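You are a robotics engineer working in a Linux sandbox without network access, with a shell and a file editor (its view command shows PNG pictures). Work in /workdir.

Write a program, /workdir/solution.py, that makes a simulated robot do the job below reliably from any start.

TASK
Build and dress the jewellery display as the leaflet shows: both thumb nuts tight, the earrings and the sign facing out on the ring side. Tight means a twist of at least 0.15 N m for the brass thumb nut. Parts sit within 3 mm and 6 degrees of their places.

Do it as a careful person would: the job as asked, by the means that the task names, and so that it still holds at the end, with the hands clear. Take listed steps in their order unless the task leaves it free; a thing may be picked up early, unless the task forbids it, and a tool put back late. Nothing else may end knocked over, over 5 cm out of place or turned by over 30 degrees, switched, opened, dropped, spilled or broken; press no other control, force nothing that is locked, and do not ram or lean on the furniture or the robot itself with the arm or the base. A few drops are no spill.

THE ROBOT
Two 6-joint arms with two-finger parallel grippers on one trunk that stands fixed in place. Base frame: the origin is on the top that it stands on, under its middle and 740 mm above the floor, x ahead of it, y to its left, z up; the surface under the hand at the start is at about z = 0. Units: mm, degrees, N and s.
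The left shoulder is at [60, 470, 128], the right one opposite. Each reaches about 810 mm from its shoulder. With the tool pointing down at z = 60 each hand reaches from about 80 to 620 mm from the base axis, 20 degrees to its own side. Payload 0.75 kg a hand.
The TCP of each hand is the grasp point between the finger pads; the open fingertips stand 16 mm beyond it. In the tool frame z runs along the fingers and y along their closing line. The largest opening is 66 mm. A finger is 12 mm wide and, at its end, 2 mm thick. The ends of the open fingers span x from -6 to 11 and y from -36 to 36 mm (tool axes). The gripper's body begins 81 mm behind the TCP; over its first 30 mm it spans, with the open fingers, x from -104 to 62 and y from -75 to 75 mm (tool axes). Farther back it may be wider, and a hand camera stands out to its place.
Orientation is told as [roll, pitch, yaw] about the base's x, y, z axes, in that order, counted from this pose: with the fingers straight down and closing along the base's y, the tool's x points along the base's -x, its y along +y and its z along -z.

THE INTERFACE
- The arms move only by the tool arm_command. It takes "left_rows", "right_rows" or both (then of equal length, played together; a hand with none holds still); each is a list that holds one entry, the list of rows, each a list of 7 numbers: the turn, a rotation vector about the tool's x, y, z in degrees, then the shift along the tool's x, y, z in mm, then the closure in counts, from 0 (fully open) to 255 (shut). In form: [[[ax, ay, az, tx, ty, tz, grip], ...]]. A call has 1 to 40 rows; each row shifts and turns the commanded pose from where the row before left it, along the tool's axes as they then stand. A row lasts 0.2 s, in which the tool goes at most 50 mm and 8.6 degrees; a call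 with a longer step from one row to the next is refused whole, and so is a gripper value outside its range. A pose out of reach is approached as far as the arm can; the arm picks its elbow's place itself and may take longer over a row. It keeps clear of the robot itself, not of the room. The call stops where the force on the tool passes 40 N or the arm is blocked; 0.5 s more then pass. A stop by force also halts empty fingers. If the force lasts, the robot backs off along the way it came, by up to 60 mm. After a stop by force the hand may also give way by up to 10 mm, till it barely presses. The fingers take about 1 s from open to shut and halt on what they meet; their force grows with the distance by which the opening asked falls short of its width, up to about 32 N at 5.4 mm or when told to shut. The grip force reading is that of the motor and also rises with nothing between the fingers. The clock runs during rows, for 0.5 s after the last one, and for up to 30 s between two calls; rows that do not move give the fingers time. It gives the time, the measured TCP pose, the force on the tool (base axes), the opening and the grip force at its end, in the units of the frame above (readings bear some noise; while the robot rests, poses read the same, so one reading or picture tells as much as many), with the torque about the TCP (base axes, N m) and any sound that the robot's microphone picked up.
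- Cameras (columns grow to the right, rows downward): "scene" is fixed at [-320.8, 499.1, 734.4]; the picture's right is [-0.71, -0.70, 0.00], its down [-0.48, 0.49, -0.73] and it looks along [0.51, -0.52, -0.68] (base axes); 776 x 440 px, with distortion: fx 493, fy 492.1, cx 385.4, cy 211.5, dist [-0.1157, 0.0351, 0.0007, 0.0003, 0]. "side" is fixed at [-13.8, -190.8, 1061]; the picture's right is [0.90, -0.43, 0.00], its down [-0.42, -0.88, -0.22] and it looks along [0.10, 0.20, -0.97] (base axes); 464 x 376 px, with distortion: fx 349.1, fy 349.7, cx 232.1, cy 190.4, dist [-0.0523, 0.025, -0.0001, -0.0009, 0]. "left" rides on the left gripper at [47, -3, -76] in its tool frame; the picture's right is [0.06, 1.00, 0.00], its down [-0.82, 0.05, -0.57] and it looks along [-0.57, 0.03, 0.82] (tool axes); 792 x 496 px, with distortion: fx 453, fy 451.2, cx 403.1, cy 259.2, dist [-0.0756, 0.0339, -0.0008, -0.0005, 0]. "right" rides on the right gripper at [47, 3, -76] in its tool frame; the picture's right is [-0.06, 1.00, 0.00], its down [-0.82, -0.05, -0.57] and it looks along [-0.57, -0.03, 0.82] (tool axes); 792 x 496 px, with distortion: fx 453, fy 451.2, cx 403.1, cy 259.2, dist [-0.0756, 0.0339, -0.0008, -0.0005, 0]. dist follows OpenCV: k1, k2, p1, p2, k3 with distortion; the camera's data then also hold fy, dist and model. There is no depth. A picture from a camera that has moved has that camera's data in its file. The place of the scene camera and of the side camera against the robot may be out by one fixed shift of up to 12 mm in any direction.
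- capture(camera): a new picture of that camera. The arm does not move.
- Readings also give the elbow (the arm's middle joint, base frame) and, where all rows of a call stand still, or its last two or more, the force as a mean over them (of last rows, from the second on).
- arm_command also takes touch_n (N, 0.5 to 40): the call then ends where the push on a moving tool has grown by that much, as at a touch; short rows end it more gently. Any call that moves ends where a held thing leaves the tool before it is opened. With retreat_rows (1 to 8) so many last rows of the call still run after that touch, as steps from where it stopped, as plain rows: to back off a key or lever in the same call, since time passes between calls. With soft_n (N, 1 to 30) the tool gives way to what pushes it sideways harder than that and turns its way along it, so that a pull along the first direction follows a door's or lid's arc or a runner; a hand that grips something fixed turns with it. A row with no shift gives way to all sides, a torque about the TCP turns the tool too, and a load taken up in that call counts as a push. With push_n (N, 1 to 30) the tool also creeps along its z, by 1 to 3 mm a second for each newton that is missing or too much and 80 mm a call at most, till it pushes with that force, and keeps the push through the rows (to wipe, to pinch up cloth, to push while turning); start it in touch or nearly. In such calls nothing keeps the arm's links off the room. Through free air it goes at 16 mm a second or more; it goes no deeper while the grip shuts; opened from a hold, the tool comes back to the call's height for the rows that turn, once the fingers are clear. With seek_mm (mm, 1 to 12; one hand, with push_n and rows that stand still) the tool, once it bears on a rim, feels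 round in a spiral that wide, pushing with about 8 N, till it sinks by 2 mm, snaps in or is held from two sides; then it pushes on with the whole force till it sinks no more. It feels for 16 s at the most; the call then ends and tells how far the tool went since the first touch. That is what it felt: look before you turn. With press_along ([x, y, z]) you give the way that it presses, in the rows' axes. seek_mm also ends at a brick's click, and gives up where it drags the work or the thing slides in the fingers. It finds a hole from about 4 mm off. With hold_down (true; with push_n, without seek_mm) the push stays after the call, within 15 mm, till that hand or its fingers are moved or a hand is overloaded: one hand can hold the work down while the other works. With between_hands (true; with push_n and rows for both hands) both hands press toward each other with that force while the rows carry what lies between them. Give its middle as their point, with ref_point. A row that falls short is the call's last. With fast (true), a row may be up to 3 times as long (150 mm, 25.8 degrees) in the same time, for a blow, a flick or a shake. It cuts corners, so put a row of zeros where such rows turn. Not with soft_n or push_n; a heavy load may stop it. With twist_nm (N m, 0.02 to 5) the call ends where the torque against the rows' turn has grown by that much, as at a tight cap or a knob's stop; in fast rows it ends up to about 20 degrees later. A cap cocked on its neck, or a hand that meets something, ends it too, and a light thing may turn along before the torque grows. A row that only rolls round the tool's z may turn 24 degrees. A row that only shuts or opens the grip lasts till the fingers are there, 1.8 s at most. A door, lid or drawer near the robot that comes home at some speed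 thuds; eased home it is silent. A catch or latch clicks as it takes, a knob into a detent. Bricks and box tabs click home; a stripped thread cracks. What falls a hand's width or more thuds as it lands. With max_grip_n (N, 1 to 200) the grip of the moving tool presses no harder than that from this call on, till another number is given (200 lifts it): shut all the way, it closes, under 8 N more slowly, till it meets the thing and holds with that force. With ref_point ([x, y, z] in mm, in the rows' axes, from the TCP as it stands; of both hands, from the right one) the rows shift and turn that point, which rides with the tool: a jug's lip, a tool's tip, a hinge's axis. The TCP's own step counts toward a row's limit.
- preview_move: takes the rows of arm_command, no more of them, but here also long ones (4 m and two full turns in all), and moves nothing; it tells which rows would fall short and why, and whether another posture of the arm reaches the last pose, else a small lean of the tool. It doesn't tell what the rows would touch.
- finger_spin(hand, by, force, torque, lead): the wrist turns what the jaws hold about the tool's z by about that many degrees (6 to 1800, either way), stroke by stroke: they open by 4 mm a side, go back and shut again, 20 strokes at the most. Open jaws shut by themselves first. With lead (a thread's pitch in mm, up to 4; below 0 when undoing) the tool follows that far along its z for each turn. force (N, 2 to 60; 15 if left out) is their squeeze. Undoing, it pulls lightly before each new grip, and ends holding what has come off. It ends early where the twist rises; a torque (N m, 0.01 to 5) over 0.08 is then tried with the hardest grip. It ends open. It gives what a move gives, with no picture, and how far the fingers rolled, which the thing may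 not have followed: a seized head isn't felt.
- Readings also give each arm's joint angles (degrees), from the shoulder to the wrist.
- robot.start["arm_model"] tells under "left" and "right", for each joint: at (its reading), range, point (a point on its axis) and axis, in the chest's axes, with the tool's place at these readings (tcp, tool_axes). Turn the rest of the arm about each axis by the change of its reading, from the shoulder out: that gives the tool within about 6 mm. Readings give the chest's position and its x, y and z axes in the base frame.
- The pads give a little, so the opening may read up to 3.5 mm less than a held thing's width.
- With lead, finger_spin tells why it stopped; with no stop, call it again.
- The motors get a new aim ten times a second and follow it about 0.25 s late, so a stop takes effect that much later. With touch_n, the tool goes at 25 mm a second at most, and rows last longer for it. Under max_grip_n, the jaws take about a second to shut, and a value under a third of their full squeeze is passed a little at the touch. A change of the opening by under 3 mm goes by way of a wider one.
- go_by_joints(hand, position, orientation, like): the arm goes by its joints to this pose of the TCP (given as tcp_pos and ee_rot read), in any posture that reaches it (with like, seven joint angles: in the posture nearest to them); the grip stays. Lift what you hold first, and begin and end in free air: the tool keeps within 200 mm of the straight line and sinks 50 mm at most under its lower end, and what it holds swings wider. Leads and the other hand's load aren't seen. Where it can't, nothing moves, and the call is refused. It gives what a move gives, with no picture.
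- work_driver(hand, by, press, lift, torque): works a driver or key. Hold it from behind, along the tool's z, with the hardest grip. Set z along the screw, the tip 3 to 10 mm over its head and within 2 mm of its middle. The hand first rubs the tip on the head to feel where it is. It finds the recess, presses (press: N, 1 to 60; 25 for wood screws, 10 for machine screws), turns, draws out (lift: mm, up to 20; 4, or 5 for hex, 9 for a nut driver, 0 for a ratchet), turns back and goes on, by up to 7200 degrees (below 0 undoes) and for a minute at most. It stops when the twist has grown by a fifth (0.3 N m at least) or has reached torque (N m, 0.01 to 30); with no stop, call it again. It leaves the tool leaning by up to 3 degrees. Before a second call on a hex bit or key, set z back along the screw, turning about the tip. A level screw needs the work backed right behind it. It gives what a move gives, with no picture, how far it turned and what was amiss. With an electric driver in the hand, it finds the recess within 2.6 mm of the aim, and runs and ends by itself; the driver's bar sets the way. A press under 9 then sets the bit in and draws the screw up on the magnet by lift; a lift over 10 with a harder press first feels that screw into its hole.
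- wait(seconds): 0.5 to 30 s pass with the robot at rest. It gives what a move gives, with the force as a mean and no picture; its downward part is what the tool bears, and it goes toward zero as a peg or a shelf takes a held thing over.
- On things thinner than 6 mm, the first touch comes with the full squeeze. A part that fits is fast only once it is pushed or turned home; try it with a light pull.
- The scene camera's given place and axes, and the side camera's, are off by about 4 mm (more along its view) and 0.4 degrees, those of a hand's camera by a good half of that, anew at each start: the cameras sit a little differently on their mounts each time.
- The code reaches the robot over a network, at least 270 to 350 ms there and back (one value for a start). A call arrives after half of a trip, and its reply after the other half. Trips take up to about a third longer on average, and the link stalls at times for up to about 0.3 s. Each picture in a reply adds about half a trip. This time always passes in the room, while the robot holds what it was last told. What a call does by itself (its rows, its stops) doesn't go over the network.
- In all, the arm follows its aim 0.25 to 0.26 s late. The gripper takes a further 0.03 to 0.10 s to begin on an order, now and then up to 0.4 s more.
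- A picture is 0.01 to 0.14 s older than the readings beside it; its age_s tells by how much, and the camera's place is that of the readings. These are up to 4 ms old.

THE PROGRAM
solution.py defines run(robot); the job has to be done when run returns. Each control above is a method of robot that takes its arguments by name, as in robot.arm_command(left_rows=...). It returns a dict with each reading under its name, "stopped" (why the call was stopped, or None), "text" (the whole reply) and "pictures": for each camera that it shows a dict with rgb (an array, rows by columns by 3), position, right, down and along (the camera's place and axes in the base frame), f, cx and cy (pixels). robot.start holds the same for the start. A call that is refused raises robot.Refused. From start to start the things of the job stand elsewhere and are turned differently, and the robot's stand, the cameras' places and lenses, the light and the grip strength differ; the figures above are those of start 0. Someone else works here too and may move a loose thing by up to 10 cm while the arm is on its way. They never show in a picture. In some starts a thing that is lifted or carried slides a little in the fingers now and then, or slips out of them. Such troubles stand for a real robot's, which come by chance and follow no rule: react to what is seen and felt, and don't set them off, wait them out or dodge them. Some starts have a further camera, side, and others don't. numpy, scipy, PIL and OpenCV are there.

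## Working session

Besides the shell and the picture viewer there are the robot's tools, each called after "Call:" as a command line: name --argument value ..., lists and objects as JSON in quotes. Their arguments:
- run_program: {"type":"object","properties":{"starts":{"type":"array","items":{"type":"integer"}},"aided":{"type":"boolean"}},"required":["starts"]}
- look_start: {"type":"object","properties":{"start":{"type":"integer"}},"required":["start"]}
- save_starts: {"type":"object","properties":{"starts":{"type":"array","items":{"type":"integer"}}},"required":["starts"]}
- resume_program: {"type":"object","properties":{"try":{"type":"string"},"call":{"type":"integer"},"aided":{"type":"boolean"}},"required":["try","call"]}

Start 0 reads:
clock: 0.0
left_tcp_pos: [374.9, 183.5, 216.2]
left_ee_rot: [0.9, 0.9, -0.4]
left_wrist_force: [0.4, -0.3, -0.2]
left_wrist_torque: [0.05, -0.04, -0.01]
left_width: 65.9
left_gripper_force: 0.1
left_joint angles: [42.3, 14.0, 0.0, 73.9, 0.0, 93.4, 41.9]
left_elbow: [153.9, 383.4, 404.7]
right_tcp_pos: [322.8, -141.6, 216.2]
right_ee_rot: [-0.9, 0.7, 0.3]
right_wrist_force: [0.3, 0.7, -0.1]
right_wrist_torque: [-0.01, 0.02, 0.01]
right_width: 66.3
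right_gripper_force: 0.1
right_joint angles: [51.3, 12.9, 0.0, 75.4, 0.0, 92.9, 51.0]
right_elbow: [136.4, -371.5, 402.9]
chest position: [-0.2, 0.0, 128.1]
chest axes: [[1.0, -0.0002, 0.0], [0.0002, 1.0, 0.0], [0.0, 0.0, 1.0]]
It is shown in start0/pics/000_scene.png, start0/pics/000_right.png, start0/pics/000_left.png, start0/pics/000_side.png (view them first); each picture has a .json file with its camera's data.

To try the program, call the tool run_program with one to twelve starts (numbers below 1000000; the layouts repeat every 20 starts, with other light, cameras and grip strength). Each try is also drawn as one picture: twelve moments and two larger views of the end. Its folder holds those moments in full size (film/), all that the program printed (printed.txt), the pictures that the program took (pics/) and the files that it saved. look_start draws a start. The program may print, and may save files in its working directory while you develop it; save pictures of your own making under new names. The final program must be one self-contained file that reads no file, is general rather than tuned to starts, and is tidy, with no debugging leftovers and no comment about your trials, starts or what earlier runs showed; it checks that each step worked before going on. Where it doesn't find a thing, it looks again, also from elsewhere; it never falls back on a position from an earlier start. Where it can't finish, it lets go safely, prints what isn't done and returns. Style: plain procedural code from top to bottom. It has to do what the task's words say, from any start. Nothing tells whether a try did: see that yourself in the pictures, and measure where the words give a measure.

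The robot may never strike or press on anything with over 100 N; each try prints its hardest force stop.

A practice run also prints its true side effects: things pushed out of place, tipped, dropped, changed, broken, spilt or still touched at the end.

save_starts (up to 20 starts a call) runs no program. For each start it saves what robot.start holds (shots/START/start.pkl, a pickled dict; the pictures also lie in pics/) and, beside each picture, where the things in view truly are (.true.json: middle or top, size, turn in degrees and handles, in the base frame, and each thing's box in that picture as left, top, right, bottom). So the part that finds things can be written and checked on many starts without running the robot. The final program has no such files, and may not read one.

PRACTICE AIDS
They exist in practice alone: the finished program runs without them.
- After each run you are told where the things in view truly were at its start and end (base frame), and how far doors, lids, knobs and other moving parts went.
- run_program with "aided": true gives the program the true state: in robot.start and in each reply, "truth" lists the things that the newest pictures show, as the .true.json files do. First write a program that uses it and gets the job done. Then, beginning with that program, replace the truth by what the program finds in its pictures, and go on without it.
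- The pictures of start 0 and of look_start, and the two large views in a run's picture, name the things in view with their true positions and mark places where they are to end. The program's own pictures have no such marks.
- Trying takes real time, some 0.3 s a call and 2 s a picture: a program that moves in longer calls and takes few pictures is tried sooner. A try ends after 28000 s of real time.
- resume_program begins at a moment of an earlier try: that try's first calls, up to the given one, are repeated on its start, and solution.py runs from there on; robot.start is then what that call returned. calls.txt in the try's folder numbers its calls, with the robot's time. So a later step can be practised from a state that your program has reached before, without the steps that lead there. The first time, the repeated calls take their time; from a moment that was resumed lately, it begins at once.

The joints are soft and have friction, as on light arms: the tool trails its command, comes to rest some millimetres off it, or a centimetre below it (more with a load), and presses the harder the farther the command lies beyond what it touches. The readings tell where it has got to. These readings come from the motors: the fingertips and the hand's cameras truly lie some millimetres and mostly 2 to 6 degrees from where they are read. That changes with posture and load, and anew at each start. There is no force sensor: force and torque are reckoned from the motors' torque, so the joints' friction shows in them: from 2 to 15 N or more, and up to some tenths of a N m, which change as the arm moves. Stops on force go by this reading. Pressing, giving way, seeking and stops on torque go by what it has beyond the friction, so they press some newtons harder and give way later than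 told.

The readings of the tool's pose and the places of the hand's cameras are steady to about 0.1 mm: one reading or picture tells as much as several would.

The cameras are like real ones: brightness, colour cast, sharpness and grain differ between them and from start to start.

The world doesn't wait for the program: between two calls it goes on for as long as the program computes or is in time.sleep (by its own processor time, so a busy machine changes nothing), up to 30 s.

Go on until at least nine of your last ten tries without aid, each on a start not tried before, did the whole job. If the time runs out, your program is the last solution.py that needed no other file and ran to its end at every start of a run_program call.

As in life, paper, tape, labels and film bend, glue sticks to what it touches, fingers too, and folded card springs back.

```bash
cd /workdir; ls -laR . | head -50; cat start0/pics/*.json; nproc; python3 --version
```

```text
.:
total 16
drwxr-xr-x  4 agent agent 4096 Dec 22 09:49 .
drwxr-xr-x 22 root  root  4096 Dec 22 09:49 ..
drwxr-xr-x  2 agent agent 4096 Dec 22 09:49 pics
drwxr-xr-x  3 agent agent 4096 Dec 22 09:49 start0

./pics:
total 8
drwxr-xr-x 2 agent agent 4096 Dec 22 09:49 .
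drwxr-xr-x 4 agent agent 4096 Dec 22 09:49 ..

./start0:
total 12
drwxr-xr-x 3 agent agent 4096 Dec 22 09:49 .
drwxr-xr-x 4 agent agent 4096 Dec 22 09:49 ..
drwxr-xr-x 2 agent agent 4096 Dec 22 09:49 pics

./start0/pics:
total 1572
drwxr-xr-x 2 agent agent   4096 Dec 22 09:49 .
drwxr-xr-x 3 agent agent   4096 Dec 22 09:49 ..
-rw-r--r-- 1 agent agent    275 Jan  1  1970 000_left.json
-rw-r--r-- 1 agent agent 428330 Jan  1  1970 000_left.png
-rw-r--r-- 1 agent agent    277 Jan  1  1970 000_right.json
-rw-r--r-- 1 agent agent 420546 Jan  1  1970 000_right.png
-rw-r--r-- 1 agent agent    273 Jan  1  1970 000_scene.json
-rw-r--r-- 1 agent agent 448651 Jan  1  1970 000_scene.png
-rw-r--r-- 1 agent agent    276 Jan  1  1970 000_side.json
-rw-r--r-- 1 agent agent 281264 Jan  1  1970 000_side.png
{"position": [328.7, 179.5, 293.0], "right": [-0.0541, 0.9984, 0.0167], "down": [0.8259, 0.0352, 0.5628], "along": [0.5613, 0.0443, -0.8264], "f": 453.0, "cx": 403.1, "cy": 259.2, "fy": 451.2, "dist": [-0.0756, 0.0339, -0.0008, -0.0005, 0], "model": "radial", "age_s": 0.029}{"position": [276.4, -137.3, 292.3], "right": [0.0533, 0.9985, -0.0154], "down": [0.8241, -0.0354, 0.5654], "along": [0.564, -0.0428, -0.8247], "f": 453.0, "cx": 403.1, "cy": 259.2, "fy": 451.2, "dist": [-0.0756, 0.0339, -0.0008, -0.0005, 0], "model": "radial", "age_s": 0.024}{"position": [-320.8, 499.1, 734.4], "right": [-0.715, -0.6991, 0.0], "down": [-0.4767, 0.4875, -0.7315], "along": [0.5114, -0.523, -0.6818], "f": 493.0, "cx": 385.4, "cy": 211.5, "fy": 492.1, "dist": [-0.1157, 0.0351, 0.0007, 0.0003, 0], "model": "radial", "age_s": 0.067}{"position": [-13.8, -190.8, 1061.0], "right": [0.9043, -0.4268, 0.0], "down": [-0.4159, -0.8812, -0.2246], "along": [0.0959, 0.2031, -0.9745], "f": 349.1, "cx": 232.1, "cy": 190.4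, "fy": 349.7, "dist": [-0.0523, 0.025, -0.0001, -0.0009, 0], "model": "radial", "age_s": 0.094}2
Python 3.13.15
```

View /workdir/start0/pics/000_scene.png

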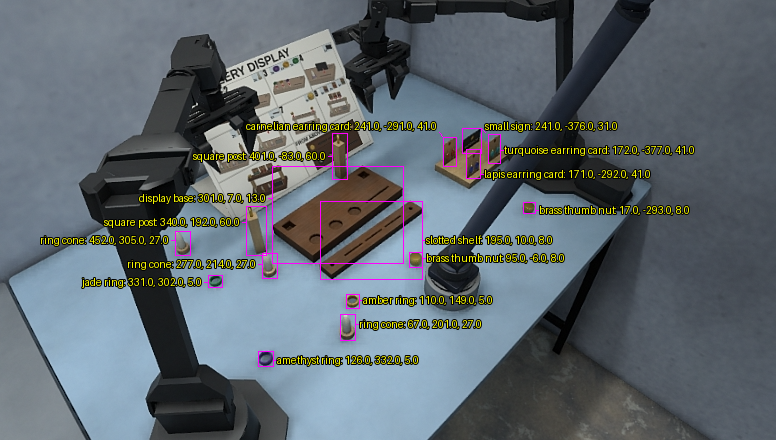

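View /workdir/start0/pics/000_right.png

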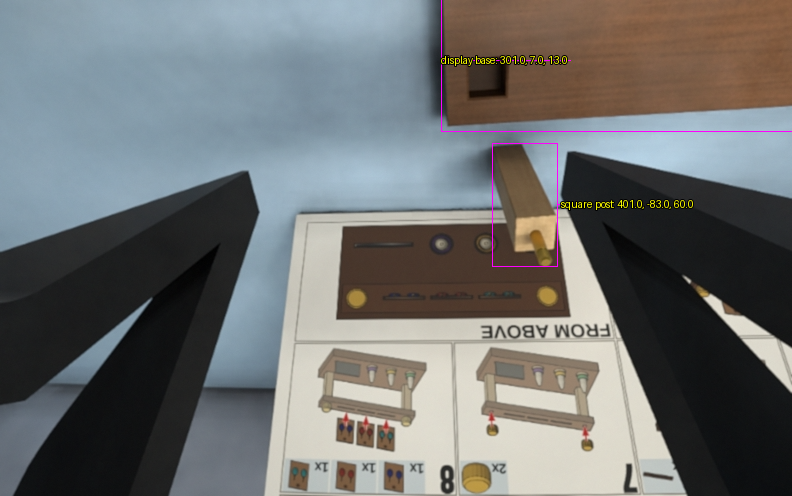

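View /workdir/start0/pics/000_left.png

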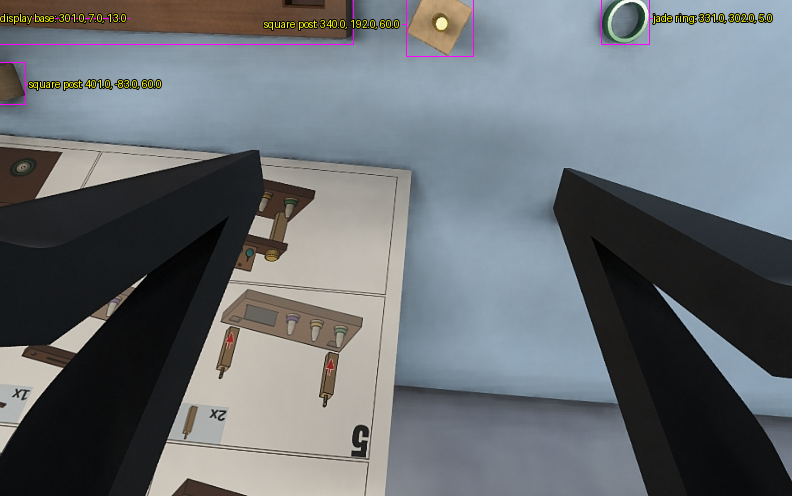

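View /workdir/start0/pics/000_side.png

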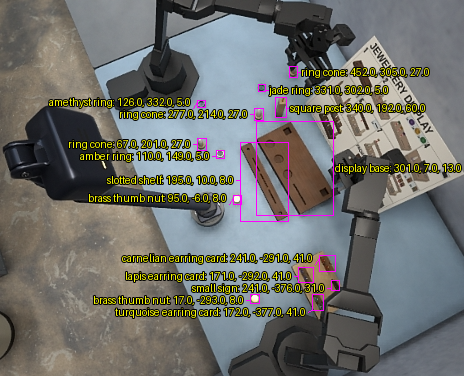

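Call:
save_starts --starts '[0,1,2,3,4,5,6,7,8,9,10,11,12,13,14,15,16,17,18,19]'

```text
shots/0: start.pkl, pics/000_scene.true.json, pics/000_right.true.json, pics/000_left.true.json, pics/000_side.true.json
shots/1: start.pkl, pics/000_scene.true.json, pics/000_right.true.json, pics/000_left.true.json, pics/000_side.true.json
shots/2: start.pkl, pics/000_scene.true.json, pics/000_right.true.json, pics/000_left.true.json, pics/000_side.true.json
shots/3: start.pkl, pics/000_scene.true.json, pics/000_right.true.json, pics/000_left.true.json, pics/000_side.true.json
shots/4: start.pkl, pics/000_scene.true.json, pics/000_right.true.json, pics/000_left.true.json, pics/000_side.true.json
shots/5: start.pkl, pics/000_scene.true.json, pics/000_right.true.json, pics/000_left.true.json, pics/000_side.true.json
shots/6: start.pkl, pics/000_scene.true.json, pics/000_right.true.json, pics/000_left.true.json, pics/000_side.true.json
shots/7: start.pkl, pics/000_scene.true.json, pics/000_right.true.json, pics/000_left.true.json, pics/000_side.true.json
shots/8: start.pkl, pics/000_scene.true.json, pics/000_right.true.json, pics/000_left.true.json, pics/000_side.true.json
shots/9: start.pkl, pics/000_scene.true.json, pics/000_right.true.json, pics/000_left.true.json, pics/000_side.true.json
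shots/10: start.pkl, pics/000_scene.true.json, pics/000_right.true.json, pics/000_left.true.json, pics/000_side.true.json
shots/11: start.pkl, pics/000_scene.true.json, pics/000_right.true.json, pics/000_left.true.json, pics/000_side.true.json
shots/12: start.pkl, pics/000_scene.true.json, pics/000_right.true.json, pics/000_left.true.json, pics/000_side.true.json
shots/13: start.pkl, pics/000_scene.true.json, pics/000_right.true.json, pics/000_left.true.json, pics/000_side.true.json
shots/14: start.pkl, pics/000_scene.true.json, pics/000_right.true.json, pics/000_left.true.json, pics/000_side.true.json
shots/15: start.pkl, pics/000_scene.true.json, pics/000_right.true.json, pics/000_left.true.json, pics/000_side.true.json
shots/16: start.pkl, pics/000_scene.true.json, pics/000_right.true.json, pics/000_left.true.json, pics/000_side.true.json
shots/17: start.pkl, pics/000_scene.true.json, pics/000_right.true.json, pics/000_left.true.json, pics/000_side.true.json
shots/18: start.pkl, pics/000_scene.true.json, pics/000_right.true.json, pics/000_left.true.json, pics/000_side.true.json
shots/19: start.pkl, pics/000_scene.true.json, pics/000_right.true.json, pics/000_left.true.json, pics/000_side.true.json
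```

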